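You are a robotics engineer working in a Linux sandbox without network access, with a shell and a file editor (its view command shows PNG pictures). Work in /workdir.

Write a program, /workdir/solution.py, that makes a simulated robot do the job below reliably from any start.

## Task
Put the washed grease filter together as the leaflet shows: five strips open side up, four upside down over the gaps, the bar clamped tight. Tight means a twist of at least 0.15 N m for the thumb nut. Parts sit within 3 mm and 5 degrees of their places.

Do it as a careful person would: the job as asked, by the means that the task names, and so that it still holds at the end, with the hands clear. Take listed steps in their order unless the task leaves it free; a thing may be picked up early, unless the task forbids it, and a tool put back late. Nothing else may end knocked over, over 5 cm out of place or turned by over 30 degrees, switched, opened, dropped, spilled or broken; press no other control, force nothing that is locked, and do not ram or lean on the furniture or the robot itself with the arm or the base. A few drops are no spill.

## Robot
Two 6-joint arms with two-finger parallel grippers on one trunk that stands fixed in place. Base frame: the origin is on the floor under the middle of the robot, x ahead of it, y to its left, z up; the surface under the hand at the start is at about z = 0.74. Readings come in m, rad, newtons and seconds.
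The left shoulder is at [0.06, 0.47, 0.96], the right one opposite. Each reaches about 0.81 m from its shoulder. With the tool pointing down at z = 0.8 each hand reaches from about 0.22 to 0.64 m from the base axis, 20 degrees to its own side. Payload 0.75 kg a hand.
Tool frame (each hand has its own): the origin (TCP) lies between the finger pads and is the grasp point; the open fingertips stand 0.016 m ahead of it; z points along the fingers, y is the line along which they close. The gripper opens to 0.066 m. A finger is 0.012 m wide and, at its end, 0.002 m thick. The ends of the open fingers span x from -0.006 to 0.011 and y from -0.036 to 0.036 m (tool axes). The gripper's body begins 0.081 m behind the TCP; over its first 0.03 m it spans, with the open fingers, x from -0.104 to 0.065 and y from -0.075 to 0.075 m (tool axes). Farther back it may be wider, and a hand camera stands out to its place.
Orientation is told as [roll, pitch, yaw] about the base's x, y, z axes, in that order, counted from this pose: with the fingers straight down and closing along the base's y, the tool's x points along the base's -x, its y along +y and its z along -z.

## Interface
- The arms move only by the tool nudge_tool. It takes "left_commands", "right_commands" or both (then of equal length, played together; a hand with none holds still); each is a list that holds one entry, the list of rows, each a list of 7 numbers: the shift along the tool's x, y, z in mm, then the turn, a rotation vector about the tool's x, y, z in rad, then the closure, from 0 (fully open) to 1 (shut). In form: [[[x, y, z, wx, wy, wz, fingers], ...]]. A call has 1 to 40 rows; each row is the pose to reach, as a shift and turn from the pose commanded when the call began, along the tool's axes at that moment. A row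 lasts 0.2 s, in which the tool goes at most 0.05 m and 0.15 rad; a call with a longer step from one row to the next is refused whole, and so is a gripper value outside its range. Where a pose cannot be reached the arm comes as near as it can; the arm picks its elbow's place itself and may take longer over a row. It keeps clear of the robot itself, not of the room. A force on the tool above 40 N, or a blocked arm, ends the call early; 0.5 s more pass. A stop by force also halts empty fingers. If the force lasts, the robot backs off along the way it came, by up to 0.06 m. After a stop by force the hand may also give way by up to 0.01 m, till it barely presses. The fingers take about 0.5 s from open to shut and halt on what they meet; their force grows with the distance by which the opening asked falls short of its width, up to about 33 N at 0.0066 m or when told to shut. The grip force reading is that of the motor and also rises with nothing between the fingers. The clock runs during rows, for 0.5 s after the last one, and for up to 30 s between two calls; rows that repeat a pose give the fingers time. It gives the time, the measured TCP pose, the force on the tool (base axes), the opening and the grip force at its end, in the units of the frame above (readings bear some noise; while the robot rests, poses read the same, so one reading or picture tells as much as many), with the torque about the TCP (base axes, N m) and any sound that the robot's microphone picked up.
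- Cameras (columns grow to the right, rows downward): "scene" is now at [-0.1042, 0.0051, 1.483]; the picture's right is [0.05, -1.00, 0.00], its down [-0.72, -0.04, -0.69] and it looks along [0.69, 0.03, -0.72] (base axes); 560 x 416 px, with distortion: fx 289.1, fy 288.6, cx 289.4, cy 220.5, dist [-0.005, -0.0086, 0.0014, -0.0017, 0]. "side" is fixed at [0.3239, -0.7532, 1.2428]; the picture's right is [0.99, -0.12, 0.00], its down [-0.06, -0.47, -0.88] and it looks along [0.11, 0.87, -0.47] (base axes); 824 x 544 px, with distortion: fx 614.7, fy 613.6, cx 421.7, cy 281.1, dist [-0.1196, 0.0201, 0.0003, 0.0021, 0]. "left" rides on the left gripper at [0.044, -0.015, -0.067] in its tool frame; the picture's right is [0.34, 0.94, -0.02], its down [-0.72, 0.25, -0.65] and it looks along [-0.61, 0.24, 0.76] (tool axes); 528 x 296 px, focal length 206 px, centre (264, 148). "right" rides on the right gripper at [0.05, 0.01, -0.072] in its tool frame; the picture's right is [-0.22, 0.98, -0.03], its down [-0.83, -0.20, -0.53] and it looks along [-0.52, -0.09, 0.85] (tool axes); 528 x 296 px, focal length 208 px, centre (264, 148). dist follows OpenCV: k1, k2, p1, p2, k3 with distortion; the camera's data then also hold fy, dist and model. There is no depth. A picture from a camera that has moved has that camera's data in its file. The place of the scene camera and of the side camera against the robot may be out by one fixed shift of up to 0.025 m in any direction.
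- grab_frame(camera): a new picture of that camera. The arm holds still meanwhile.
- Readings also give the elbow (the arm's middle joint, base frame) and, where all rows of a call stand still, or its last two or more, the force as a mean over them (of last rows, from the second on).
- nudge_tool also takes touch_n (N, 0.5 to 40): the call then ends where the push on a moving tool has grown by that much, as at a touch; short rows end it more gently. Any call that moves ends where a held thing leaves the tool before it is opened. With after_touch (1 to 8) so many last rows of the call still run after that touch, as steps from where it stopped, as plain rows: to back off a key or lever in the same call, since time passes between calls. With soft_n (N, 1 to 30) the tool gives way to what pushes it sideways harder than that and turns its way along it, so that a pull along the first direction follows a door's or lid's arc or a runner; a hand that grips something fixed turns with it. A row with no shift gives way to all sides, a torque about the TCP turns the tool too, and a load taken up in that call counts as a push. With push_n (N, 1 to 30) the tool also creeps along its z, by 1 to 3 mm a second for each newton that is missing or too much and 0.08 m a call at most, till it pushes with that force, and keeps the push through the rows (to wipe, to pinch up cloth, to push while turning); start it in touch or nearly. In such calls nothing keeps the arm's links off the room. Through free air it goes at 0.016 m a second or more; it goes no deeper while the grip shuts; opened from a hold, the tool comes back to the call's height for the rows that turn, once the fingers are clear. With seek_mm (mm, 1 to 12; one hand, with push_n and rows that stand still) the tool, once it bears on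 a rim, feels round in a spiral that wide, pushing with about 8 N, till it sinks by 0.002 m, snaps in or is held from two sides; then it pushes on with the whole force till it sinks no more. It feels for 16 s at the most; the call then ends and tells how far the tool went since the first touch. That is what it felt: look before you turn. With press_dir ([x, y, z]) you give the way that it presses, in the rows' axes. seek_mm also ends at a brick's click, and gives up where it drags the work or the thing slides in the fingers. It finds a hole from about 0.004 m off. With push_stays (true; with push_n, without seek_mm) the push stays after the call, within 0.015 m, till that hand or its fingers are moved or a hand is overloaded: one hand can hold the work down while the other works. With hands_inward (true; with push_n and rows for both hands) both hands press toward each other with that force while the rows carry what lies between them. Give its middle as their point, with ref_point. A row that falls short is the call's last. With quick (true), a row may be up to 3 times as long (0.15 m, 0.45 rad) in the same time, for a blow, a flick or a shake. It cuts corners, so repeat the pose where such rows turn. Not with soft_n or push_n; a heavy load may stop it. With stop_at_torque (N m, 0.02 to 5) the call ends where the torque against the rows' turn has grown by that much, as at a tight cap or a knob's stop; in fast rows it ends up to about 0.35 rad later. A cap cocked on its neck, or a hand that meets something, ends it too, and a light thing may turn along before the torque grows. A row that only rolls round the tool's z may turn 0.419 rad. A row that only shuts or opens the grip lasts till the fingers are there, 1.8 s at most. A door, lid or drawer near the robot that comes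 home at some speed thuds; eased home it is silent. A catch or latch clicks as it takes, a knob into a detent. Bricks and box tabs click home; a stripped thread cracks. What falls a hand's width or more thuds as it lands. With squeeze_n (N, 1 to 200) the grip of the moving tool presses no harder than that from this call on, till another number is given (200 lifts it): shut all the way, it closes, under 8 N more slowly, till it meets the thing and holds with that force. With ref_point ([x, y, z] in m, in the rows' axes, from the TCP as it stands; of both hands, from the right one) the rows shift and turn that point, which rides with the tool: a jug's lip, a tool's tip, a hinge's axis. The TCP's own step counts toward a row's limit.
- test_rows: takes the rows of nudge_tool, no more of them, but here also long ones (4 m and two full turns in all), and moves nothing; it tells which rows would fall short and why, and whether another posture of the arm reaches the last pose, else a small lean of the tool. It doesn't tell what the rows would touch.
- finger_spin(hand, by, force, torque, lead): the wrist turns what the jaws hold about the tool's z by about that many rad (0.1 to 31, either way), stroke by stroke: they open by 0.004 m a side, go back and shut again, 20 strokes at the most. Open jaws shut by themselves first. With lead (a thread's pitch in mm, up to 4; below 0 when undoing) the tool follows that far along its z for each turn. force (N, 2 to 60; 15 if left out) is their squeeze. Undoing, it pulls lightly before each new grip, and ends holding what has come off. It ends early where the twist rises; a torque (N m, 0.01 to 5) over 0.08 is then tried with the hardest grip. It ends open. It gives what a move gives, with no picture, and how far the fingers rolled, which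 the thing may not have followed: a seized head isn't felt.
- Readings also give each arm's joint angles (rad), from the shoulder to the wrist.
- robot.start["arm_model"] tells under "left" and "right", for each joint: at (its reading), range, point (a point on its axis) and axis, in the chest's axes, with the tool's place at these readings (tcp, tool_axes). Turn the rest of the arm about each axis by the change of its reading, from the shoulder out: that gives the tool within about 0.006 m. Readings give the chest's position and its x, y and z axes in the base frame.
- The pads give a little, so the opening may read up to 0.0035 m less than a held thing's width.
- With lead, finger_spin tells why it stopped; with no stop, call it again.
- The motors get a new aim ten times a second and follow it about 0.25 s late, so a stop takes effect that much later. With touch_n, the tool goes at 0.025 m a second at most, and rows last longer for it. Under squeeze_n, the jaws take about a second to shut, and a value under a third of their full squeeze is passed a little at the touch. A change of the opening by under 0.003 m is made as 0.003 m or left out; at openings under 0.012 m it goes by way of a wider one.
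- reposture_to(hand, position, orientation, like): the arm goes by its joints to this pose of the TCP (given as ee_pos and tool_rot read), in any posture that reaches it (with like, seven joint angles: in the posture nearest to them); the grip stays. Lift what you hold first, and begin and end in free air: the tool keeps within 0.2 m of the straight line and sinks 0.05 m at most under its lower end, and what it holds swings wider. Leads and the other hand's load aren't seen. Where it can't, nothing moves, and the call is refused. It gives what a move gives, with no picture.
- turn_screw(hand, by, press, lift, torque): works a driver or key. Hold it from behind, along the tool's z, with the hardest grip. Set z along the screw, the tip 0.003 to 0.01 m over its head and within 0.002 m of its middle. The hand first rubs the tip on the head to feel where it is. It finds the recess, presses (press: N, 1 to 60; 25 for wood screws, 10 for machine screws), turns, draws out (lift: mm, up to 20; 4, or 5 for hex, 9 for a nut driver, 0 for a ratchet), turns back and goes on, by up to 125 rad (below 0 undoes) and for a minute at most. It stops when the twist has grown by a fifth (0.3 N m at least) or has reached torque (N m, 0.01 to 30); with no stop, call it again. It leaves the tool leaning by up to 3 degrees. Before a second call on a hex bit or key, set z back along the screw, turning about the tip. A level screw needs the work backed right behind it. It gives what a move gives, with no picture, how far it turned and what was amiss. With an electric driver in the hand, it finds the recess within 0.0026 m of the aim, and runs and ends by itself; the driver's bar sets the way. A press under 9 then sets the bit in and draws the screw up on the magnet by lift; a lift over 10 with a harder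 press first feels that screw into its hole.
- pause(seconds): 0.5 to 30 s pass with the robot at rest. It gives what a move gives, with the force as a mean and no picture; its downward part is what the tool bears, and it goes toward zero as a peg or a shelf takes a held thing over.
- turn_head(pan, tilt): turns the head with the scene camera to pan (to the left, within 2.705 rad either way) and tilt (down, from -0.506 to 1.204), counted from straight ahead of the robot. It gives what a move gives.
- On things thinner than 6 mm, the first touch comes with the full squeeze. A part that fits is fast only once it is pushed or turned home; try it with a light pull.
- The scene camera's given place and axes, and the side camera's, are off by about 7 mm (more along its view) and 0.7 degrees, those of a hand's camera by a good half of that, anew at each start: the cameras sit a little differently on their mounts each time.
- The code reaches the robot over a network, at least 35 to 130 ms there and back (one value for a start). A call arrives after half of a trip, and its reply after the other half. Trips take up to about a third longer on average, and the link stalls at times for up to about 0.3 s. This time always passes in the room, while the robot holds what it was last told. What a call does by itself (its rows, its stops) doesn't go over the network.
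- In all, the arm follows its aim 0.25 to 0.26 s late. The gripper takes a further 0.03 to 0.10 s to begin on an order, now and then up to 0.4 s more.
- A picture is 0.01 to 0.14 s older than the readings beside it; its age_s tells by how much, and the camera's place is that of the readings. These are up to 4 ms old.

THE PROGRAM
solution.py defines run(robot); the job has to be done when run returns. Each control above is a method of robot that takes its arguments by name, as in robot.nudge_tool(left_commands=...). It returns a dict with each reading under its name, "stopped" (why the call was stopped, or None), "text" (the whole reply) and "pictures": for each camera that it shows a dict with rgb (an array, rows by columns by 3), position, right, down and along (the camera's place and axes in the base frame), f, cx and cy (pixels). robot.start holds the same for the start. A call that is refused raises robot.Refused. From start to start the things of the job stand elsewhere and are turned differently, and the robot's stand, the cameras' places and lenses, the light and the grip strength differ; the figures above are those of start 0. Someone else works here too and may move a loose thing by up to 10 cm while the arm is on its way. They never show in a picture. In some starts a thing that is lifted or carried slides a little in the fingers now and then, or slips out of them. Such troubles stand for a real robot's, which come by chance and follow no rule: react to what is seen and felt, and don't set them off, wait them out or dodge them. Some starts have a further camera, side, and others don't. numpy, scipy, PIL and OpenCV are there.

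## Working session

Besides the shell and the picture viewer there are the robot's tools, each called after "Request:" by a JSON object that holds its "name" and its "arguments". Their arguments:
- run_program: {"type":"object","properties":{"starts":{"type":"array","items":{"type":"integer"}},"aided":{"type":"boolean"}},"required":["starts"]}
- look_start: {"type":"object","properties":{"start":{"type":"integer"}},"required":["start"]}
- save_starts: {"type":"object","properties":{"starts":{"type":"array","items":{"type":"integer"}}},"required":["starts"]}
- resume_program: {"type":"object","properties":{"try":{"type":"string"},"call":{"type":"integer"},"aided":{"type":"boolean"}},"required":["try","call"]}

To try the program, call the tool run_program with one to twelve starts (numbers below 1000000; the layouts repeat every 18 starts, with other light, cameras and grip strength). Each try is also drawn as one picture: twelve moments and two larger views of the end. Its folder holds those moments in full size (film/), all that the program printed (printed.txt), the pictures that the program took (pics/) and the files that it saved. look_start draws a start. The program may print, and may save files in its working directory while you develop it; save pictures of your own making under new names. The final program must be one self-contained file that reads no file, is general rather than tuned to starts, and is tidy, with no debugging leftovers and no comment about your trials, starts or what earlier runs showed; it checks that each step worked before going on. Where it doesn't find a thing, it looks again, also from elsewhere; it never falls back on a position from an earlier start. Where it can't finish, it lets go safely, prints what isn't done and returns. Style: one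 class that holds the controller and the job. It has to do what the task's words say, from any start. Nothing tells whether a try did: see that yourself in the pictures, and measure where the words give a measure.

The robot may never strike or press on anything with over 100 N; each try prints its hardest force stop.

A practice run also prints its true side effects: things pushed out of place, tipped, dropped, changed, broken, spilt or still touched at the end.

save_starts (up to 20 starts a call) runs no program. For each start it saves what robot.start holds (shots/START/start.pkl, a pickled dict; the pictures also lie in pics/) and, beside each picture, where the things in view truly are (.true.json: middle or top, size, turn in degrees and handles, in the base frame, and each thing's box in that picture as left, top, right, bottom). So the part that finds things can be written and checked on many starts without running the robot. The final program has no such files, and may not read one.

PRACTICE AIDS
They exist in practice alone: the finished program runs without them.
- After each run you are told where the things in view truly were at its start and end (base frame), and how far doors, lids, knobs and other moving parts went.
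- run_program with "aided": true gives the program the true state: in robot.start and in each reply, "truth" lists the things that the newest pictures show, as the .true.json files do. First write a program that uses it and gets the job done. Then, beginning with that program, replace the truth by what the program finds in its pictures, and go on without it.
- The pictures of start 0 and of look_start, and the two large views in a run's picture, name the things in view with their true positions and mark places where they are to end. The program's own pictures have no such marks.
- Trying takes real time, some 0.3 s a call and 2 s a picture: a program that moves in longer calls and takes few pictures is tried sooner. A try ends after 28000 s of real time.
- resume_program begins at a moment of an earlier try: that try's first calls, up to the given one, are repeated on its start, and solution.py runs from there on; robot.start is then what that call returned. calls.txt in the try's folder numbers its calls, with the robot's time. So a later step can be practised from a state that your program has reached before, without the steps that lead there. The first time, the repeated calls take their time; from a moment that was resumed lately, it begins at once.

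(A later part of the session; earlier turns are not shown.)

```bash
cd /workdir; cat src/e_find.py src/f_plan.py
```

```text
    # ------------------------------------------------------------ finding things

    def things(self, *but):
        return [thing for thing in (self.frame, *self.parts) if all(thing is not b for b in but)]

    def lying(self):
        return self.things(self.frame, *(arm.part for arm in self.arms.values()))

    def loose(self, name=None):
        return [part for part in self.things(self.frame, *(seat.part for seat in self.seats))
                if name in (None, part.kind.name)]

    def neighbours(self, part, *but):
        """The things that stay behind when this one is moved."""
        return self.loose() if part is self.frame else self.things(part, *but)

    def height_over_ground(self, points):
        return np.minimum(distances(points, self.board.pose, self.board.shape.solids),
                          points[..., 2] - self.level + BOARD.z)

    def seat_pose(self, seat):
        return self.frame.pose @ seat.pose

    def leaflet_clearance(self, points):
        """The least height of points over the leaflet, which leans back from behind the board."""
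        if self.board is None:
            return 1.0
        along, across, height = np.moveaxis(apply(inverse(self.board.pose), points), -1, 0)
        behind = across * np.sign(self.board.pose[0, 1]) - self.board.shape.bounds[1, 1]
        return np.min(height + 0.03 - 1.2 * behind, axis=-1, initial=1.0,
                      where=(behind > 0) & (np.abs(along) < 0.27))

    def find_frame(self):
        """Finds the frame roughly, with the head's camera or else with a hand's."""
        sizes, level = (0.86, 0.92, 0.98, 1.04), 0.75
        for pan, tilt, hand in ((0.1, 0.9, None), (-0.1, 1.0, None), (0, 0.9, "left"), (0, 0.9, "right")):
            self.reading = self.robot.turn_head(pan=pan, tilt=tilt)
            if hand:
                self.reposture(hand, self.vantage(hand, np.array([0.47, 0.05, level]), (-0.12, 0, 0.42), 0))
                view = self.look(hand)
                self.reposture(hand, parking_pose(hand))
            else:
                view = view_of(self.robot.grab_frame(camera="scene")["pictures"]["scene"])
            fit, size = self.spot_frame(view, level, sizes)
            if fit.score > 0.64:
                return shift(*fit.pose[:3, 3]) @ turn(z=heading(fit.pose) % np.pi), size
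        raise Setback("the filter's frame is nowhere to be seen")

    def get_ready(self):
        """Calibrates both arms on the frame and learns the size of the parts."""
        for hand, side in HANDS.items():
            self.reposture(hand, shift(0.36, 0.25 * side, 1.03) @ DOWN)
            self.calibrate_fingers(hand)
            self.reposture(hand, parking_pose(hand))
        pose, self.size = self.find_frame()
        self.frame, views = Record(pose=pose, shape=frame_shape(self.size)), []
        for hand, side in HANDS.items():
            views += self.tour(hand, [(pose[:3, 3] + (0, side * aside, 0.02), (x, side * y, z), side * yaw)
                                      for aside, x, y, z, yaw in CALIBRATION_VIEWS])
            self.park(hand)
        self.calibrate(views)
        self.level = self.frame.pose[2, 3]
        self.kinds, self.seats = kinds_of(self.size), seats_of(self.size)
        self.frame.kind = self.kinds["frame"]

    def fit_frame(self, views, doubt):
        """Follows the frame to where the views show it, and gives the proof."""
        frame, others = self.frame, self.lying()
        fit = search(views, frame.shape, frame.pose, spread(doubt, 0.0005, 0.002, 5 * doubt), others)
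        was = frame.pose  #D
        self.move_frame_to(level_at(fit.pose, self.level))
        self.note = fit.count, (to_vector(inverse(was) @ fit.pose) * 1000).round(1)[[0, 1, 5]]  #D
        return support(views, frame.shape, fit.pose, others)

    def track_frame(self, views, doubt=0.0025):
        proof = self.fit_frame(views, doubt)
        DEBUG('   frame %.2f' % proof, *self.note)  #D
        if proof < 0.45:
            raise Setback("the frame isn't where it was")

    def refind_frame(self, views):
        plan = plan_view(views, WORK_AREA, self.level + self.size * FRAME.top, 0.003)
        fits = []
        for pose in [self.frame.pose] + rectangles(plan, *self.frame.shape.bounds[1, :2], 6):
            self.move_frame_to(level_at(pose, self.level))
            near = best_views(views, self.frame.shape, self.frame.pose, 4)
            fits.append((self.fit_frame(near, 0.004), self.frame.pose))
        self.move_frame_to(max(fits, key=lambda fit: fit[0])[1])
        DEBUG('   refind', np.round([f[0] for f in fits], 2))  #D
        self.track_frame(best_views(views, self.frame.shape, self.frame.pose, 4))

    def around(self, part):
        return [thing for thing in self.things(part) if norm(middle(thing) - middle(part)) < 0.25]

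    def locate(self, views, part, slant=1.0, draws=1500):
        """Fits a loose part, as lying flat if that fits about as well."""
        others = self.around(part)
        root = (spread(0.004, 0.005, 0.25, 0.001) if part.kind.name == "nut" else
                np.diag([0.012, 0.005, 0.005, 0.08 * slant, 0.005 * slant / part.shape.bounds[1, 0], 0.03]))
        part.pose = search(views, part.shape, part.pose, root, others, draws).pose
        part.proof = support(views, part.shape, part.pose, others)
        feet = outline(part)[:, 2]
        for height in (self.level, self.level - BOARD.z):
            if part.proof > 0.45 and np.abs(feet + 0.001 - height).max() < 0.007:
                pose = search(views, part.shape, level_at(part.pose, height),
                              spread(0.002, 0.0001, 0.001, 0.01), others, 300).pose
                proof = support(views, part.shape, pose, others)
                if proof > part.proof - 0.1:
                    part.pose, part.proof = pose, max(proof, part.proof)

    def relocate(self, views, part):
        """Fits a known part, as unmoved if that fits about as well."""
        guess = part.pose, spread(0.002, 0.0005, 0.003, 0.01)
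        proof, pose = best_fit(views, part.shape, [guess], self.around(part), 0)
        self.locate(views, part)
        if proof > part.proof - 0.04:
            part.pose, part.proof = pose, proof

    def move_frame_to(self, pose):
        for seat in self.seats:
            if seat.part:
                seat.part.pose = pose @ inverse(self.frame.pose) @ seat.part.pose
        self.frame.pose = pose

    def find_board(self, views):
        """Finds the board's long sides and then its ends. Its hue shows through the empty frame."""
        plan, fits = plan_view(views, WORK_AREA, self.level), []
        hue = plan.colour[..., 1:] / (plan.colour[..., :1] + 16)
        column, row = np.int32((self.frame.pose[:2, 3] - plan.corner) / plan.cell)
        unlike = norm(hue - np.median(hue[row - 20:row + 20, column - 20:column + 20], (0, 1)))
        unlike = unlike.clip(max=np.median(unlike))
        for angle in heading(self.frame.pose) + np.arange(-0.4, 0.4, 0.004):
            warp, _ = turned(plan, angle)
            sides = best_pair(warp(line_evidence(plan, angle)), warp(unlike), 2 * BOARD.y / plan.cell)
            fits.append((*sides, angle))
        _, near, far, angle = max(fits)
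        warp, place = turned(plan, angle)
        _, first, last = best_pair(warp(line_evidence(plan, angle + np.pi / 2))[near:far].T,
                                   warp(unlike)[near:far].T, 2 * BOARD.x / plan.cell)
        pose = shift(*place((first + last) / 2, (near + far) / 2), self.level) @ turn(z=angle)
        shape = board_shape((last - first) * plan.cell / 2, (far - near) * plan.cell / 2)
        self.board = Record(pose=pose, shape=shape)

    def candidates(self, views, names, lift):
        """Fits of these kinds of part wherever the views suggest one that far over the board."""
        found, proposals = [], {}
        for name in names:
            kind = self.kinds[name]
            x, y, top = kind.shape.bounds[1].round(4)
            if (x, y) not in proposals:
                plan = plan_view(views, WORK_AREA, self.level + lift + (0.1 if name == "bar" else 0.85) * top)
                proposals[x, y] = (dark_spots(plan, x, 25) if name == "nut"
                                   else rectangles(plan, x, y, 15 if name == "bar" else 70))
            for pose in proposals[x, y]:
                outside = ground_gap(pose[None, :3, 3], self.board)
                height = self.level + lift - BOARD.z * np.clip(0.5 + outside / (2 * x), 0, 1)
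                part = Record(kind=kind, shape=kind.shape, pose=shift(z=height) @ pose, relays=0)
                near = best_views(views, kind.shape, part.pose, 4)
                if outside < 0.15 and near:
                    self.locate(near, part, *((2.5, 1500) if lift else (1, 500)))
                    part.proof *= self.plausibility(views, part) * (0.95 if lift else 1)
                    found.append(part)
        return found

    def plausibility(self, views, part):
        """Less than one for a strip seen the wrong way up, or a part where one was sought in vain."""
        return right_way_up(views, part) * 0.88 ** sum(
            name == part.kind.name and norm(place - middle(part)) < 0.008 for name, place in self.phantoms)

    def rests(self, part):
        """Whether a part would lie on something with both its halves, and not be sunk in the ground."""
        points = footprint(part.shape, 0.005) * (0.6 if part.kind.name == "nut" else 1)
        halves, points = np.outer((-1, 1), points[:, 0]) > -0.015, apply(part.pose, points)
        ground = self.height_over_ground(points)
        gaps = np.min([ground] + [distances(points, thing.pose, self.bulk(thing))
                                  for thing in self.things(part)], axis=0)
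        return ground.min() > -0.005 and all(gaps[half].min() < 0.0065 for half in halves)

    def overlaps(self, part):
        """Whether a part would take up room that something else already has."""
        core = apply(part.pose, lattice(part.shape.solids[0] if part.kind.name == "bar" else
                                        part.shape.bounds + [[0.003], [-0.003]], 0.006))
        return any((distances(core, thing.pose, self.bulk(thing)) < 0).mean() > 0.1
                   for thing in self.things(part))

    def bulk(self, thing):
        return thing.shape.blocks if thing.kind.name in ("frame", "bar") else thing.shape.bounds[None]

    def missing(self, name):
        return (sum(seat.name == name for seat in self.seats)
                - sum(part.kind.name == name for part in self.parts))

    def take_stock(self):
        """Looks the whole work place over and lists the loose parts anew."""
        views, before = [], self.loose()
        for hand, side in HANDS.items():
            self.park(OTHER[hand])
            views += self.tour(hand, [(np.array([x, side * y, self.level]), (ahead, 0, 0.3), side * yaw)
                                      for x, y, ahead, yaw in SURVEY_VIEWS])
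        self.parts = [seat.part for seat in self.seats if seat.part]
        self.refind_frame(views)
        if self.board is None:
            self.find_board(views)
        self.review(best_views(views, self.frame.shape, self.frame.pose, 5))
        known = self.parts
        self.find_parts(views, known, before)
        doubtful = [part for part in self.loose()
                    if part.proof < 0.66 or np.ptp([*outline(part)[:, 2], self.level]) > 0.003]
        DEBUG('stock', *['%s %.2f %s' % (p.kind.name[0], p.proof, ERR(self, p)) for p in self.loose()], sep='\n   ')  #D
        for part in sorted(doubtful, key=lambda part: part.pose[1, 3]):
            hand = self.nearest_hand(part.pose)
            self.park(OTHER[hand])
            views += self.tour(hand, [(middle(part), aside * part.pose[:3, 1] + (0, 0, 0.18), 0.0)
                                      for aside in (-0.08, 0.08)])
        if doubtful:
            self.find_parts(views, known, before, self.loose())
            DEBUG('restock', *['%s %.2f %s' % (p.kind.name[0], p.proof, ERR(self, p)) for p in self.loose()], sep='\n   ')  #D

    def find_parts(self, views, known, before, hints=()):
        """Looks for the missing parts where they were, on the board and, if some aren't clear,
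        on other things."""
        self.parts, found = list(known), []
        for part in (*before, *hints):
            again = Record(**vars(part))
            self.relocate(best_views(views, part.shape, part.pose, 4), again)
            again.proof *= self.plausibility(views, again) * (1.08 if len(found) < len(before) else 1)
            found.append(again)
        names = [name for name in self.kinds if self.missing(name) > 0]
        for lift in (0, 0.014, 0.028):
            self.parts = list(known)
            found += self.candidates(views, names, lift)
            waiting = [part for part in found if part.proof > 0.5]
            while waiting := [part for part in waiting
                              if self.missing(part.kind.name) > 0 and not self.overlaps(part)]:
                waiting.sort(key=lambda part: part.proof * (1 if self.rests(part) else 0.72))
                self.parts.append(waiting.pop())
            names = [name for name in names if self.missing(name) > 0
                     or any(part.proof < 0.66 for part in self.loose(name))]

    # ------------------------------------------------------------ planning

    def reaches(self, kind, poses):
        """Which grasps of a part are within the arms' length, by hand, pose and grasp."""
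        wrists = placed(poses, kind.wrists)
        return np.array([norm(wrists - arm.chain.points[1]) < REACH for arm in self.arms.values()])

    def crowding(self, kind, pose, things, grasps=slice(None)):
        """For each grasp a cost for how near these things are to the hand; infinite if too near."""
        points = apply(pose, kind.hands[grasps])
        room = self.height_over_ground(points) + 0.001
        for thing in things:
            if ground_gap(pose[None, :3, 3], thing) < 0.2:
                room = np.minimum(room, distances(points, thing.pose, thing.shape.blocks))
        tips, rest = room[..., :12].min(-1), room.min(-1)
        cost = 900 * (0.002 - tips).clip(min=0) + 1100 * (0.001 - rest).clip(min=0)
        clear = (self.leaflet_clearance(points) > 0) & (body_clearance(points) > 0)
        return np.where((tips > -0.001) & (rest > -0.0025) & clear, cost, np.inf)

    def pick_costs(self, part, *ignored):
        """The cost of taking a part from where it lies, by hand and grasp."""
        kind = part.kind
        costs = kind.costs + self.crowding(kind, part.pose, self.neighbours(part, *ignored))
        for wrist in self.mishaps:
            costs += COST.mishap * np.exp(-(norm(apply(part.pose, kind.wrists) - wrist) / 0.02) ** 2)
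        wrists = [wrist_of(part.pose @ grasp.approach) for grasp in kind.grasps]
        return np.array([np.where(norm(wrists - arm.chain.points[1]) < REACH, costs, np.inf)
                         for arm in self.arms.values()])

    def place_costs(self, kind, goals, seat=None):
        """Nought where a grasp will do at a goal, else infinite, by hand, goal, turn and grasp."""
        fine = self.reaches(kind, np.asarray(goals)[..., None, :, :] @ np.array(kind.turns))
        if seat and seat.name == "nut":
            fine &= np.array([grasp.lean == 0 for grasp in kind.grasps])
        if seat and seat.name == "lower strip" and abs(seat.pose[0, 3]) > 1.5 * PITCH * self.size:
            inward = np.array([grasp.pose[1, 3] for grasp in kind.grasps]) * np.sign(seat.pose[0, 3])
            fine &= np.array([inward, -inward]) > 0.01
        return np.where(fine, np.float32(0), np.float32(np.inf))

    def plan_move(self, part, goal, seat=None):
        """The easiest way for one hand to bring a part to goal, or None."""
        costs = part.picks[:, None] + self.place_costs(part.kind, goal, seat)
        best, limit = None, np.inf
        for index in np.argsort(costs, axis=None, kind="stable"):
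            side, turning, k = np.unravel_index(index, costs.shape)
            cost, hand, grasp = costs.flat[index], list(HANDS)[side], part.kind.grasps[k]
            if cost >= limit:
                break
            end = goal @ part.kind.turns[turning]
            ends = [self.posture(hand, pose) for pose in (part.pose @ grasp.approach, end @ grasp.pose)]
            if ends[0] is not None and ends[1] is not None:
                cost += 0.08 * abs(ends[0][5] - ends[1][5]) + 0.02 * abs(ends[1][5])
                if not seat:
                    cost += self.crowding(part.kind, end, self.neighbours(part), k)
                if cost < limit:
                    best = Record(part=part, hand=hand, grasp=grasp, goal=end, seat=seat, cost=cost)
                    limit = cost
        return best

    def plan_first(self, part, goals, costs, seats=()):
        """A move to the cheapest of these goals that turns out to be possible, and from which the
        part can go on to one of the seats."""
        for index in np.argsort(costs)[:min(40, np.isfinite(costs).sum())]:
            move = self.plan_move(part, goals[index])
            if move and seats:
                there = Record(kind=part.kind, pose=move.goal)
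                there.picks = self.pick_costs(there, part)
                if not any(self.plan_move(there, self.seat_pose(seat), seat) for seat in seats):
                    continue
            if move:
                move.cost = costs[index]
                return move
        return None

    def free_spots(self, kind, things):
        """Poses on the board in which a part would lie clear of these things, and a cost for each."""
        places = apply(self.board.pose, lattice(
            self.board.shape.bounds * (1, 1, 0) + [[0.03, 0.03, 0], [-0.03, -0.03, 0]], 0.02)[::2])
        turns = [turn(z=a) for a in np.arange(1 if kind.name == "nut" else 8) * np.pi / 8]
        spots = np.array([rigid(self.frame.pose[:3, :3], (*place[:2], self.level)) @ turning
                          for place in places for turning in turns])
        points = placed(spots, footprint(kind.shape))
        overhang = distances(points, self.board.pose, self.board.shape.solids).max(-1)
        room = np.min([ground_gap(points, thing) for thing in things] + [np.ones(len(spots))], axis=0)
        fine = (room > 0.012) & (overhang < 0.2 * kind.shape.bounds[1, 0]) & (spots[:, 0, 3] > DECK.front + 0.1)
        return spots[fine], (30 * (0.035 - room).clip(min=0) + 30 * overhang)[fine]

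    def plan_relay(self, part, seats):
        """A move that lays a part down where it is easy to take on to one of the seats."""
        kind = part.kind
        spots, costs = self.free_spots(kind, self.things(part))
        onward = np.min([self.place_costs(kind, self.seat_pose(seat), seat) for seat in seats], (0, 2))
        costs += np.where(self.reaches(kind, spots), (onward + kind.costs)[:, None], np.inf).min((0, 2))
        costs += 0.6 * (self.place_costs(kind, spots).min(2) + part.picks[:, None]).min((0, 2))
        costs += COST.relay * (1 + part.relays) + norm((spots - part.pose)[:, :3, 3])
        return self.plan_first(part, spots, costs, seats)

    def plan_clearing(self, part, avoid=()):
        """A move that lays a part down nearby, away from some more places."""
        spots, costs = self.free_spots(part.kind, self.things(part) + list(avoid))
        costs += (self.place_costs(part.kind, spots).min(2) + part.picks[:, None]).min((0, 2))
        costs += np.where(self.reaches(part.kind, spots), part.kind.costs, np.inf).min((0, 2))
        return self.plan_first(part, spots, costs + 4 * norm((spots - part.pose)[:, :3, 3]))

    def work_left(self, frames):
        """For each of these poses of the frame, about what filling its open seats would cost."""
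        total, moved = np.zeros(len(frames)), [Record(pose=pose, shape=self.frame.shape) for pose in frames]
        for stage, seats in enumerate(self.stages()):
            kind, parts = self.kinds[seats[0].name], self.loose(seats[0].name)
            if not parts:
                continue
            spots, _ = self.free_spots(kind, self.loose())
            shared = np.where(self.reaches(kind, spots), kind.costs, np.inf).min(2).max(0) < COST.easy
            points = placed(spots[shared], footprint(kind.shape, 0.05))
            relay = [COST.relay if (ground_gap(points, other) > 0.02).any() else np.inf for other in moved]
            picks = [np.where([[ground_gap(outline(part), other) > 0.018] for other in moved],
                              self.pick_costs(part, self.frame)[:, None], part.picks[:, None])
                     for part in parts]
            pairs = np.zeros((len(frames), len(seats), len(parts)))
            for row, seat in enumerate(seats):
                place = self.place_costs(kind, frames @ seat.pose, seat).min(2)
                for column, pick in enumerate(picks):
                    pairs[:, row, column] = np.minimum((place + pick).min((0, 2)),
                                                       (place + kind.costs).min((0, 2)) + relay)
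            if stage == 0:
                total += pairs.min((1, 2)).clip(max=40)
            for k, costs in enumerate(pairs.clip(max=COST.out_of_reach)):
                total[k] += (0.4 if stage else 1) * costs[linear_sum_assignment(costs)].sum()
        return total

    def plan_slide(self, needed):
        """A move that slides the frame to where the work is easier, or clears its way there."""
        frame, loose = self.frame, self.loose()
        steps = np.array(list(itertools.product(np.arange(-14, 15) * 0.02, np.arange(-4, 5) * 0.02)))
        steps = steps[np.abs(steps[:, 1]) <= 0.02 + 0.5 * np.abs(steps[:, 0])]
        frames = np.array([frame.pose @ shift(*step) for step in steps])
        work = self.work_left(frames)
        staying = np.inf if needed else work[norm(steps).argmin()]
        overhang = distances(placed(frames, corners(frame.shape.bounds)[::2]), self.board.pose,
                             self.board.shape.solids).max(-1)
        costs = work + COST.slide + norm(steps * (6, 15))
        costs += (self.place_costs(frame.kind, frames).min(2) + frame.picks[:, None]).min((0, 2))
        costs[(overhang > max(0.01, overhang[norm(steps).argmin()])) | (norm(steps) < 0.03)] = np.inf
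        sweeps = [[Record(pose=between(frame.pose, pose, share), shape=frame.shape)
                   for share in (0.3, 0.65, 1)] for pose in frames]
        prints = [outline(part) for part in loose]
        blockers = [[part for part, points in zip(loose, prints) if any(
            ground_gap(points, swept) < min(0.01, ground_gap(points, frame) - 0.003) for swept in sweep)]
            for sweep in sweeps]
        costs += [(COST.relay + 1) * len(parts) for parts in blockers]
        for k in np.argsort(costs)[:min(10, (costs < staying).sum())]:
            move = (self.plan_clearing(blockers[k][0], sweeps[k]) if blockers[k]
                    else self.plan_move(frame, frames[k]))
            if move:
                return move
        return None

    def stages(self):
        """The open seats, kind by kind in the leaflet's order."""
        open_seats = [seat for seat in self.seats if seat.part is None]
        return [list(seats) for _, seats in itertools.groupby(open_seats, lambda seat: seat.name)]

    def plan_next(self):
        """The next move: a part into its seat if that is easy, else what makes it easier."""
        seats = self.stages()[0]
        strays = [part for part in self.loose() if ground_gap(outline(part), self.frame) < -0.005
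                  or outline(part)[:, 2].max() > self.level + 0.012]
        parts = [max(strays, key=lambda part: middle(part)[2])] if strays else self.loose(seats[0].name)
        if not parts:
            raise Setback(f"no loose {seats[0].name} is to be seen")
        for part in parts:
            part.picks = self.pick_costs(part)
        if parts[0].kind.name != seats[0].name:
            return self.plan_clearing(parts[0])
        moves = [self.plan_move(part, self.seat_pose(seat), seat) for part in parts for seat in seats]
        easy = [move for move in moves if move and move.cost < COST.easy]
        if easy:
            return min(easy, key=lambda move: move.cost + 6 * norm(middle(move.part) - middle(self.frame)))
        for thing in [self.frame] + self.loose():
            thing.picks = self.pick_costs(thing)
        moves = list(filter(None, moves + [self.plan_relay(part, seats) for part in parts]))
        slide = None if strays else self.plan_slide(needed=not moves)
        if slide or moves:
            return slide or min(moves, key=lambda move: move.cost)
        close = [thing for thing in self.loose()
                 if any(thing is not part and ground_gap(outline(part), thing) < 0.02 for part in parts)]
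        return next(filter(None, map(self.plan_clearing, parts if strays else close)), None)
```

```bash
cd /workdir; cat src/d_motion.py src/h_nuts.py; cat dev/harness.py dev/mk.sh dev/e2.py
```

```text
    # ------------------------------------------------------------ moving

    def send(self, hand, aims, may_stop=False, **options):
        """Commands these poses, one a row, and tells whether the arm went through them all."""
        arm = self.arms[hand]
        for first in range(0, len(aims), 20):
            rows = [[*(to_vector(inverse(arm.command) @ aim) * np.repeat([1000, 1], 3)).tolist(),
                     arm.closure] for aim in aims[first:first + 20]]
            self.reading = self.robot.nudge_tool(**{f"{hand}_commands": [rows]}, **options)
            arm.command = aims[first + len(rows) - 1]
            trouble = self.reading["stopped"] or next(
                (why for name, why in self.reading.items() if "out of reach" in name), None)
            if 'sound' in self.reading['text'] or 'heard' in self.reading['text']: DEBUG('   SOUND', [l for l in self.reading['text'].split('\n') if 'sound' in l or 'heard' in l])  #D
            if trouble:
                arm.command = self.read_pose(hand)
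                if may_stop:
                    return False
                raise Setback(f"the {hand} arm stopped short: {trouble}")
        return True

    def withdraw(self, hand):
        """Goes straight up, and learns the commanded pose anew after a call that ended early."""
        arm = self.arms[hand]
        pose = shift(z=np.clip(1.0 - arm.command[2, 3], 0, 0.05)) @ arm.command
        self.send(hand, line(arm.command, pose), may_stop=True)
        self.reposture(hand, self.within_reach(hand, self.read_pose(hand), REACH))

    def within_reach(self, hand, pose, reach):
        way = self.arms[hand].chain.points[1] - wrist_of(pose)
        return shift(*unit(way) * max(norm(way) - reach, 0)) @ pose

    def reposture(self, hand, pose):
        """Goes by the joints, after which the commanded pose is known for certain."""
        orientation = Rotation.from_matrix((pose @ DOWN)[:3, :3]).as_euler("xyz")
        self.reading = self.robot.reposture_to(hand=hand, position=pose[:3, 3].tolist(),
                                               orientation=orientation.tolist(),
                                               like=list(self.reading[f"{hand}_joint angles"]))
        self.arms[hand].command, self.arms[hand].bias = pose, np.zeros(6)

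    def set_gap(self, hand, gap):
        arm = self.arms[hand]
        arm.closure = float(max(1 - gap / OPEN, 0))
        self.send(hand, [arm.command] * 2)

    def aims(self, hand, way, leads):
        """The poses to command for these true joint angles, each reached from a given side."""
        arm = self.arms[hand]
        aims = [arm.command]
        for angles, arm.lead in zip(way, leads):
            sag, trail = give(arm.chain, angles)
            start = aims[-1]
            angles = angles - arm.offsets - arm.bias - sag + arm.lead * trail
            aim = forward(arm.chain, np.clip(angles, *(arm.chain.limits + (0.01, -0.01)).T))
            move = to_vector(inverse(start) @ aim)
            count = int(max(norm(move[:3]) / 0.035, norm(move[3:]) / 0.14)) + 1
            aims += [between(start, aim, (k + 1) / count) for k in range(count)]
        return aims[1:]

    def follow(self, hand, poses, **options):
        """Leads the tool through true poses, making up for the joints' sag and friction."""
        arm = self.arms[hand]
        way, leads = [self.angles(hand) + arm.offsets], [arm.lead]
        for pose in poses:
            angles = backward(arm.chain, self.within_reach(hand, pose, FULL_REACH), way[-1])
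            leads.append(np.clip(leads[-1] + (angles - way[-1]) / 0.003, -1, 1))
            way.append(angles)
        return self.send(hand, self.aims(hand, way[1:], leads[1:]), **options)

    def settle(self, hand, pose, points=(TIP,), within=0.0012, tries=5):
        """Brings points of the tool over their places. Every joint comes in from the side that a
        way down goes on from, so that friction acts alike each time."""
        arm, pose = self.arms[hand], self.within_reach(hand, pose, FULL_REACH)
        angles = backward(arm.chain, pose, self.angles(hand))
        lead = np.where(backward(arm.chain, shift(z=-0.01) @ pose, angles) - angles > -0.001, 1, -1)
        back = angles - lead * (0.003, 0.006, 0.005, 0.005, 0.005, 0.005)
        for attempt in range(tries):
            self.send(hand, self.aims(hand, [back, back, angles], [-lead, -lead, lead]))
            miss = apply(self.tool(hand), points) - apply(pose, points)
            if norm(miss * (1, 1, 0.4)).max() < within * (1 + attempt / tries):
                break
            excess = self.angles(hand) + arm.offsets - angles
            arm.bias = np.clip(arm.bias + excess / min(attempt + 1.4, 3), -0.02, 0.02)
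        DEBUG('   settle', attempt + 1, (miss * 1000).ravel().round(1))  #D

    def posture(self, hand, pose, reach=REACH):
        arm = self.arms[hand]
        angles = posture(arm.chain, pose, reach, JOINT_MARGINS)
        if angles is None or not in_range(arm.chain, angles - arm.offsets, JOINT_MARGINS):
            return None
        as_read = forward(arm.chain, angles - arm.offsets)
        return angles if body_clearance(placed([pose, as_read], hand_points(OPEN))).min() > 0 else None

    def load_points(self, hand):
        """Points on a hand and on what it holds, in the tool's axes."""
        arm, points = self.arms[hand], hand_points(self.gap(hand))
        if arm.part is None:
            return points
        return np.r_[points, apply(arm.hold, corners(arm.part.shape.bounds))]

    def travel(self, hand, goal):
        """Goes up, across and down to a pose, and keeps what the hand holds level on the way."""
        arm, start, points = self.arms[hand], self.tool(hand), self.load_points(hand)
        angles = posture(arm.chain, goal, FULL_REACH + 0.004, -0.01)
        if angles is None:
            raise Setback(f"the {hand} arm can't reach where it should go")
        change = angles - self.angles(hand)
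        whole = goal @ inverse(start)
        swing = np.arctan2(whole[1, 0] - whole[0, 1], whole[0, 0] + whole[1, 1])
        swing += 2 * np.pi * np.rint((HANDS[hand] * (change[5] - change[0]) - swing) / (2 * np.pi))
        lean = to_vector(turn(z=-swing) @ whole)[3:]
        floor = max(apply(part.pose, corners(part.shape.bounds))[:, 2].max()
                    for part in self.things(arm.part)) + (0.012 if self.seats else 0.05)
        count = int(max(norm((goal - start)[:3, 3]) / 0.028, np.hypot(swing, norm(lean)) / 0.12)) + 2
        way = []
        for share in np.linspace(0, 1, count):
            pose = turn(z=share * swing) @ turn(*share * lean) @ start
            pose[:3, 3] = start[:3, 3] + share * (goal - start)[:3, 3]
            pose[2, 3] += max(floor - apply(pose, points)[:, 2].min(), 0)
            pose[2, 3] += max(-self.leaflet_clearance(apply(pose, points)), 0)
            pose[0, 3] += max(0.01 - body_clearance(apply(pose, points)), 0)
            way.append(pose)
        if norm((goal - start)[:2, 3]) < 0.015 and abs(swing) < 0.2:
            way = [start]
        self.follow(hand, line(start, way[0]) + way + line(way[-1], goal))

    def vantage(self, hand, target, offset, yaw):
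        """A tool pose from which the camera sees target, from about that offset."""
        arm = self.arms[hand]
        upright = turn(z=yaw) @ DOWN
        sight = (upright @ arm.mount)[:3, :3] @ unit(np.array([0, -0.35, 0.94]))
        eye = np.array(target) + offset
        for _ in range(14):
            axis = np.cross(sight, unit(target - eye))
            pose = turn(*unit(axis) * np.arcsin(norm(axis))) @ upright
            pose[:3, 3] = eye - (pose @ arm.mount)[:3, 3]
            way = (wrist_of(pose) - arm.chain.points[1]) * (1, 1, 0)
            if norm(way) > 0.15 and way[0] > 0.09 and self.posture(hand, pose) is not None:
                return pose
            eye += 0.02 * unit(np.array([0.35, 0.3 * HANDS[hand], eye[2]]) - eye)
        return None

    def tour(self, hand, stations):
        """Takes a picture from each (target, offset, yaw) that the arm can get to."""
        poses = [pose for pose in (self.vantage(hand, *station) for station in stations)
                 if pose is not None]
        views = []
        while poses:
            here = inverse(self.tool(hand))
            poses.sort(key=lambda pose: -norm(to_vector(here @ pose) * (4, 4, 4, 1, 1, 1)))
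            self.travel(hand, poses.pop())
            views.append(self.look(hand))
        return views

    def park(self, hand):
        pose = parking_pose(hand)
        if norm((self.tool(hand) - pose)[:3, 3]) > 0.05:
            self.travel(hand, pose)

    def watch(self, hand, target, *clear_of):
        """Puts a hand where its camera sees target, well away from where the other is and will be."""
        side, other = HANDS[hand], OTHER[hand]
        away = max([0.29] + [0.28 + side * (pose[1, 3] - target[1]) for pose in clear_of])
        pose = self.vantage(hand, target, (-0.06, side * away, 0.26), -side * 1.3)
        if pose is None:
            self.park(hand)
        elif norm((self.tool(hand) - pose)[:3, 3]) > 0.03:
            if side * (pose - self.tool(other))[1, 3] < 0.18:
                self.park(other)
            self.travel(hand, pose)

    # ------------------------------------------------------------ the nuts

    def twist_after(self, hand, angle):
        """Turns the fingertips on clockwise. Gives the torque against that, with the wrist's friction."""
        self.send(hand, [self.arms[hand].command @ shift(*TIP) @ turn(z=angle) @ shift(*-TIP)] * 2)
        return self.reading[f"{hand}_wrist_torque"][2]

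    def wind_back(self, hand, seat):
        """The pose of a nut on its stud, turned so that the wrist has a whole stroke ahead."""
        arm, sunk = self.arms[hand], min(seat.turned / (2 * np.pi) * NUT.lead, FRAME.thread - FRAME.tight)
        pose = shift(z=-self.size * sunk) @ self.seat_pose(seat)
        angles = backward(arm.chain, pose @ seat.part.kind.grasps[0].pose, self.angles(hand))
        return pose @ turn(z=2.75 - HANDS[hand] * (angles - arm.offsets)[5])

    def stroke(self, hand, seat, idle):
        """Grips a nut and turns it till it resists or the wrist is spent. Gives the twist reached.
        It bears down on the nut, which keeps the frame from turning along."""
        nut, grasp, twist = seat.part, seat.part.kind.grasps[0], 0.0
        nut.pose = self.wind_back(hand, seat)
        self.grip_on_frame(hand, nut, grasp)
        self.arms[hand].part = None
        for angle in np.arange(1, 21) * NUT.step:
            self.follow(hand, [shift(z=-NUT.press) @ nut.pose @ turn(z=-angle) @ grasp.pose])
            seat.turned += NUT.step
            idle.append(self.reading[f"{hand}_wrist_torque"][2])
            DEBUG(' %.0f/%.0f' % (100 * (idle[-1] - np.median(idle)), self.reading[hand + '_contact_force'][2]), end='')  #D
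            if idle[-1] - np.median(idle) > TWIST.felt:
                twist = self.pull_tight(hand, np.median(idle))
                if twist > TWIST.felt:
                    break
        DEBUG(' z %.1f' % ((self.tool(hand) - nut.pose @ grasp.pose)[2, 3] * 1000))  #D
        self.let_go(hand)
        return twist

    def pull_tight(self, hand, friction):
        """Turns on in small steps, and gives the greatest mean twist of three readings in a row."""
        twists, best = [self.twist_after(hand, 0.025) - friction for _ in range(2)], 0.0
        for _ in range(10):
            twists.append(self.twist_after(hand, 0.025) - friction)
            best = max(best, np.mean(twists[-3:]))
            if not TWIST.felt < best < TWIST.aim:
                break
        DEBUG('   twists', np.int32(np.array(twists) * 100), end='')  #D
        return best

    def screw_on(self, seat):
        """Runs a nut down its stud stroke by stroke, and tightens it."""
        nut, place = seat.part, self.seat_pose(seat)
        hand = self.nearest_hand(place)
        DEBUG('SCREW', hand, 'call', len(self.robot.log)); SAVE(self)  #D
        self.watch(OTHER[hand], self.frame.pose[:3, 3], place)
        self.travel(hand, shift(z=0.04) @ self.wind_back(hand, seat) @ nut.kind.grasps[0].pose)
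        idle, twists = [self.twist_after(hand, NUT.step) for _ in range(12)], []
        DEBUG('   friction %.2f' % np.median(idle))  #D
        for _ in range(16):
            twists.append(self.stroke(hand, seat, idle))
            if twists[-1] >= TWIST.aim or sum(twist > TWIST.felt for twist in twists) == 3:
                break
        views = self.look_over(hand, place[:3, 3])
        self.track_frame(views, 0.006)
        proof, nut.pose = best_fit(views, nut.shape, [(nut.pose, spread(0.0005, 0.003, 0.01, 0.001))],
                                   self.things(nut), 0)
        height = nut.pose[2, 3] - self.level - self.size * FRAME.tight
        DEBUG('   NUT turns %.1f proof %.2f height %.1f' % (seat.turned / 6.283, proof, height * 1000), np.round(twists, 2), TRUE(self, seat))  #D
        if proof < 0.45 or height > 0.003:
            seat.turned = 0.0
            raise Setback("a nut hasn't run down its stud")
        seat.twist = max(twists, default=0.0)
        if seat.twist < TWIST.enough:
            raise Setback("a nut hasn't come tight")

    # ------------------------------------------------------------ the job

    def assemble(self):
        for _ in range(45):
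            slack = [seat for seat in self.seats
                     if seat.name == "nut" and seat.part and seat.twist < TWIST.enough]
            if slack:
                self.screw_on(slack[0])
            elif not self.stages():
                return
            elif move := self.plan_next():
                self.make(move)
            else:
                raise Setback(f"neither hand can bring a {self.stages()[0][0].name} to its place")
        raise Setback("the parts don't stay in their places")

    def free_hands(self):
        """Lays down what is still held where it came from, and leaves both hands open above it."""
        for hand, arm in self.arms.items():
            if arm.part is self.frame or (arm.part and self.gap(hand) < 0.5 * arm.grasp.width):
                arm.part = None
            if not arm.part:
                self.set_gap(hand, self.gap(hand) + 0.007)
            self.withdraw(hand)
        for hand, arm in self.arms.items():
            if arm.part:
                self.park(OTHER[hand])
                self.lay_down(hand, arm.origin)
            self.set_gap(hand, OPEN)

    def attempt(self, *steps):
        try:
            for step in steps:
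                step()
        except (Setback, self.robot.Refused) as setback:
            print(f"Setback: {setback}")
            DEBUG('   at call', len(self.robot.log) - 1); self.seats and SAVE(self)  #D
            return False
        return True

    def run(self):
        for _ in range(MAX_SETBACKS):
            preparing = () if self.seats else (self.get_ready,)
            if self.attempt(self.free_hands, *preparing, self.take_stock, self.assemble):
                break
        for _ in range(3):
            if self.attempt(self.free_hands, *(functools.partial(self.park, hand) for hand in HANDS)):
                break
        undone = [f"a {seat.name} isn't {'tight' if seat.part else 'in its place'}" for seat in self.seats
                  if not seat.part or (seat.name == "nut" and seat.twist < TWIST.enough)]
        if undone or not self.seats:
            print("Not done:", "; ".join(undone) or "nothing is put together")
        else:
            print("The filter is put together and both nuts are tight.")


# ======== dev harness
import pickle as _pk, time as _tm, traceback as _tb
np.set_printoptions(precision=2, suppress=True, linewidth=200)
DEBUG = print
class _Logged:
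    def __init__(s, robot):
        s.r = robot; s.start = robot.start; s.Refused = robot.Refused; s.last = robot.start; s.tag = ''
        s.log = [dict(robot.start, tag='start')]; s.truth = robot.start.get('truth'); s.job = None
    def __getattr__(s, name):
        if name == 'tf': raise AttributeError(name)
        def call(**kw):
            o = getattr(s.r, name)(**kw)
            if 't' in o: s.last = o
            if name == 'grab_frame' and o.get('truth') is not None: s.truth = o['truth']
            d = {k: v for k, v in s.last.items() if k not in ('pictures', 'arm_model')}; d.update(o); d.update(tag=s.tag, call=name, kw=kw)
            s.log.append(d); return o
        return call
def run(robot):
    r = _Logged(robot); t0 = _tm.time(); c0 = _tm.process_time()
    try:
        main(r)
    except BaseException:
        print(_tb.format_exc())
    _pk.dump(r.log, open('log.pkl', 'wb'))
    if r.job is not None: _pk.dump((r.job.arms, r.job.size, r.job.frame, r.job.level), open('cal.pkl', 'wb'))
    print('calls', len(r.log), 'pics', sum(d.get('call') == 'grab_frame' for d in r.log), 'real %.0f cpu %.0f robot %.0f' % (_tm.time() - t0, _tm.process_time() - c0, r.last['t']))
_NAMES = {'lower strip': 'baffle strip', 'upper strip': 'baffle strip', 'bar': 'clamp bar', 'nut': 'thumb nut', 'frame': 'filter frame'}
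def ERR(J, p):
    """estimate minus truth, both relative to the frame, mm in base axes"""
    tr = J.robot.truth
    if not tr: return ''
    f = [t for t in tr if t['name'] == 'filter frame']
    if f: J.robot.tf = f[0]
    f = J.robot.tf if hasattr(J.robot, 'tf') else J.robot.start['truth'][0]
    c = apply(p.pose, (0, 0, p.kind.shape.bounds[1, 2] / 2))
    T = [t for t in tr + J.robot.start['truth'] if t['name'] == _NAMES.get(p.kind.name, 'baffle strip' if 'strip' in p.kind.name else 'thumb nut')]
    t = min(T, key=lambda t: norm(c - t['centre']))
    e = c - J.frame.pose[:3, 3] - (t['centre'] - np.r_[f['centre'][:2], f['foot_top_z'][0]])
    return 'err %s tilt %.0f/%d' % ((e * 1000).round(1), np.degrees(np.arccos(min(1, p.pose[2, 2]))), t['tilt'])
def TRUE(J, seat):
    """true offset of the nearest part from its seat, in frame axes (mm), z = centre over the frame's foot"""
    tr = J.robot.truth
    if not tr or not hasattr(J.robot, 'tf'): return ''
    f = J.robot.tf; F = shift(*f['centre'][:2], f['foot_top_z'][0]) @ turn(z=heading(J.frame.pose))
    T = [t for t in tr if t['name'] == _NAMES[seat.name] and (seat.name != 'upper strip' or t['tilt'] > 90)]
    if not T: return ''
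    t = min(T, key=lambda t: norm(apply(inverse(F), t['centre']) - seat.pose[:3, 3]))
    return 'TRUE %s' % ((apply(inverse(F), t['centre']) - seat.pose[:3, 3] * (1, 1, 0)) * 1000).round(1)
def SAVE(J):
    def slim(p): return Record(**{k: v for k, v in vars(p).items() if k not in ('kind', 'shape', 'picks', 'name')}, name=p.kind.name)
    idx = lambda p: None if p is None else [q is p for q in J.things()].index(True)
    st = dict(arms={h: Record(**dict(vars(a), part=idx(a.part))) for h, a in J.arms.items()}, size=J.size, level=J.level, board=J.board,
              things=[slim(p) for p in J.things()], seats=[(idx(s.part), (s.turned, s.twist)) for s in J.seats])
    _pk.dump(st, open('state%d.pkl' % (len(J.robot.log) - 1 + getattr(J, 'base', 0)), 'wb'))
def LOAD(r):
    import base64, zlib
    st = _pk.loads(zlib.decompress(base64.b64decode(STATE))); J = r.job = FilterAssembly.__new__(FilterAssembly); J.base = BASE; J.phantoms = []; J.mishaps = []
    J.robot, J.reading, J.arms, J.size, J.level, J.board = r, r.start, st['arms'], st['size'], st['level'], st['board']
    J.kinds, J.seats = kinds_of(J.size), seats_of(J.size); T = st['things']
    for p in T: p.kind = J.kinds[p.name]; p.shape = p.kind.shape
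    J.frame, J.parts = T[0], T[1:]
    for s, (i, d) in zip(J.seats, st['seats']): s.part, (s.turned, s.twist) = None if i is None else T[i], d or (0, 0)
    for a in J.arms.values(): a.part = None if a.part is None else T[a.part]
    return J
def FINAL(J):
    J.robot.turn_head(pan=0.0, tilt=0.9); tr = J.robot.grab_frame(camera='scene').get('truth')
    if not tr or not J.seats: return
    J.robot.tf = [t for t in tr if t['name'] == 'filter frame'][0]
    print('FINAL', ' '.join(TRUE(J, s)[5:].replace('  ', ' ') for s in J.seats[5:]), 'twists', np.round([s.twist for s in J.seats[-2:]], 2))
#!/bin/bash
# mk.sh experiment.py [run call]
cat /workdir/src/*.py /workdir/dev/harness.py "$1" > /workdir/solution.py
if [ -n "$2" ]; then python3 -c "
import base64,zlib
print('STATE =',base64.b64encode(zlib.compress(open('/workdir/runs/$2/state$3.pkl','rb').read()))); print('BASE = $3')" >> /workdir/solution.py; fi
python3 -m py_compile /workdir/solution.py && rm -rf /workdir/__pycache__
python3 -m pyflakes /workdir/solution.py 2>/dev/null | grep -v STATE | head
MAX_SETBACKS=7
def main(r):
    J=r.job=FilterAssembly(r); J.run(); FINAL(J); print('\n'*1+' '*2500)
```

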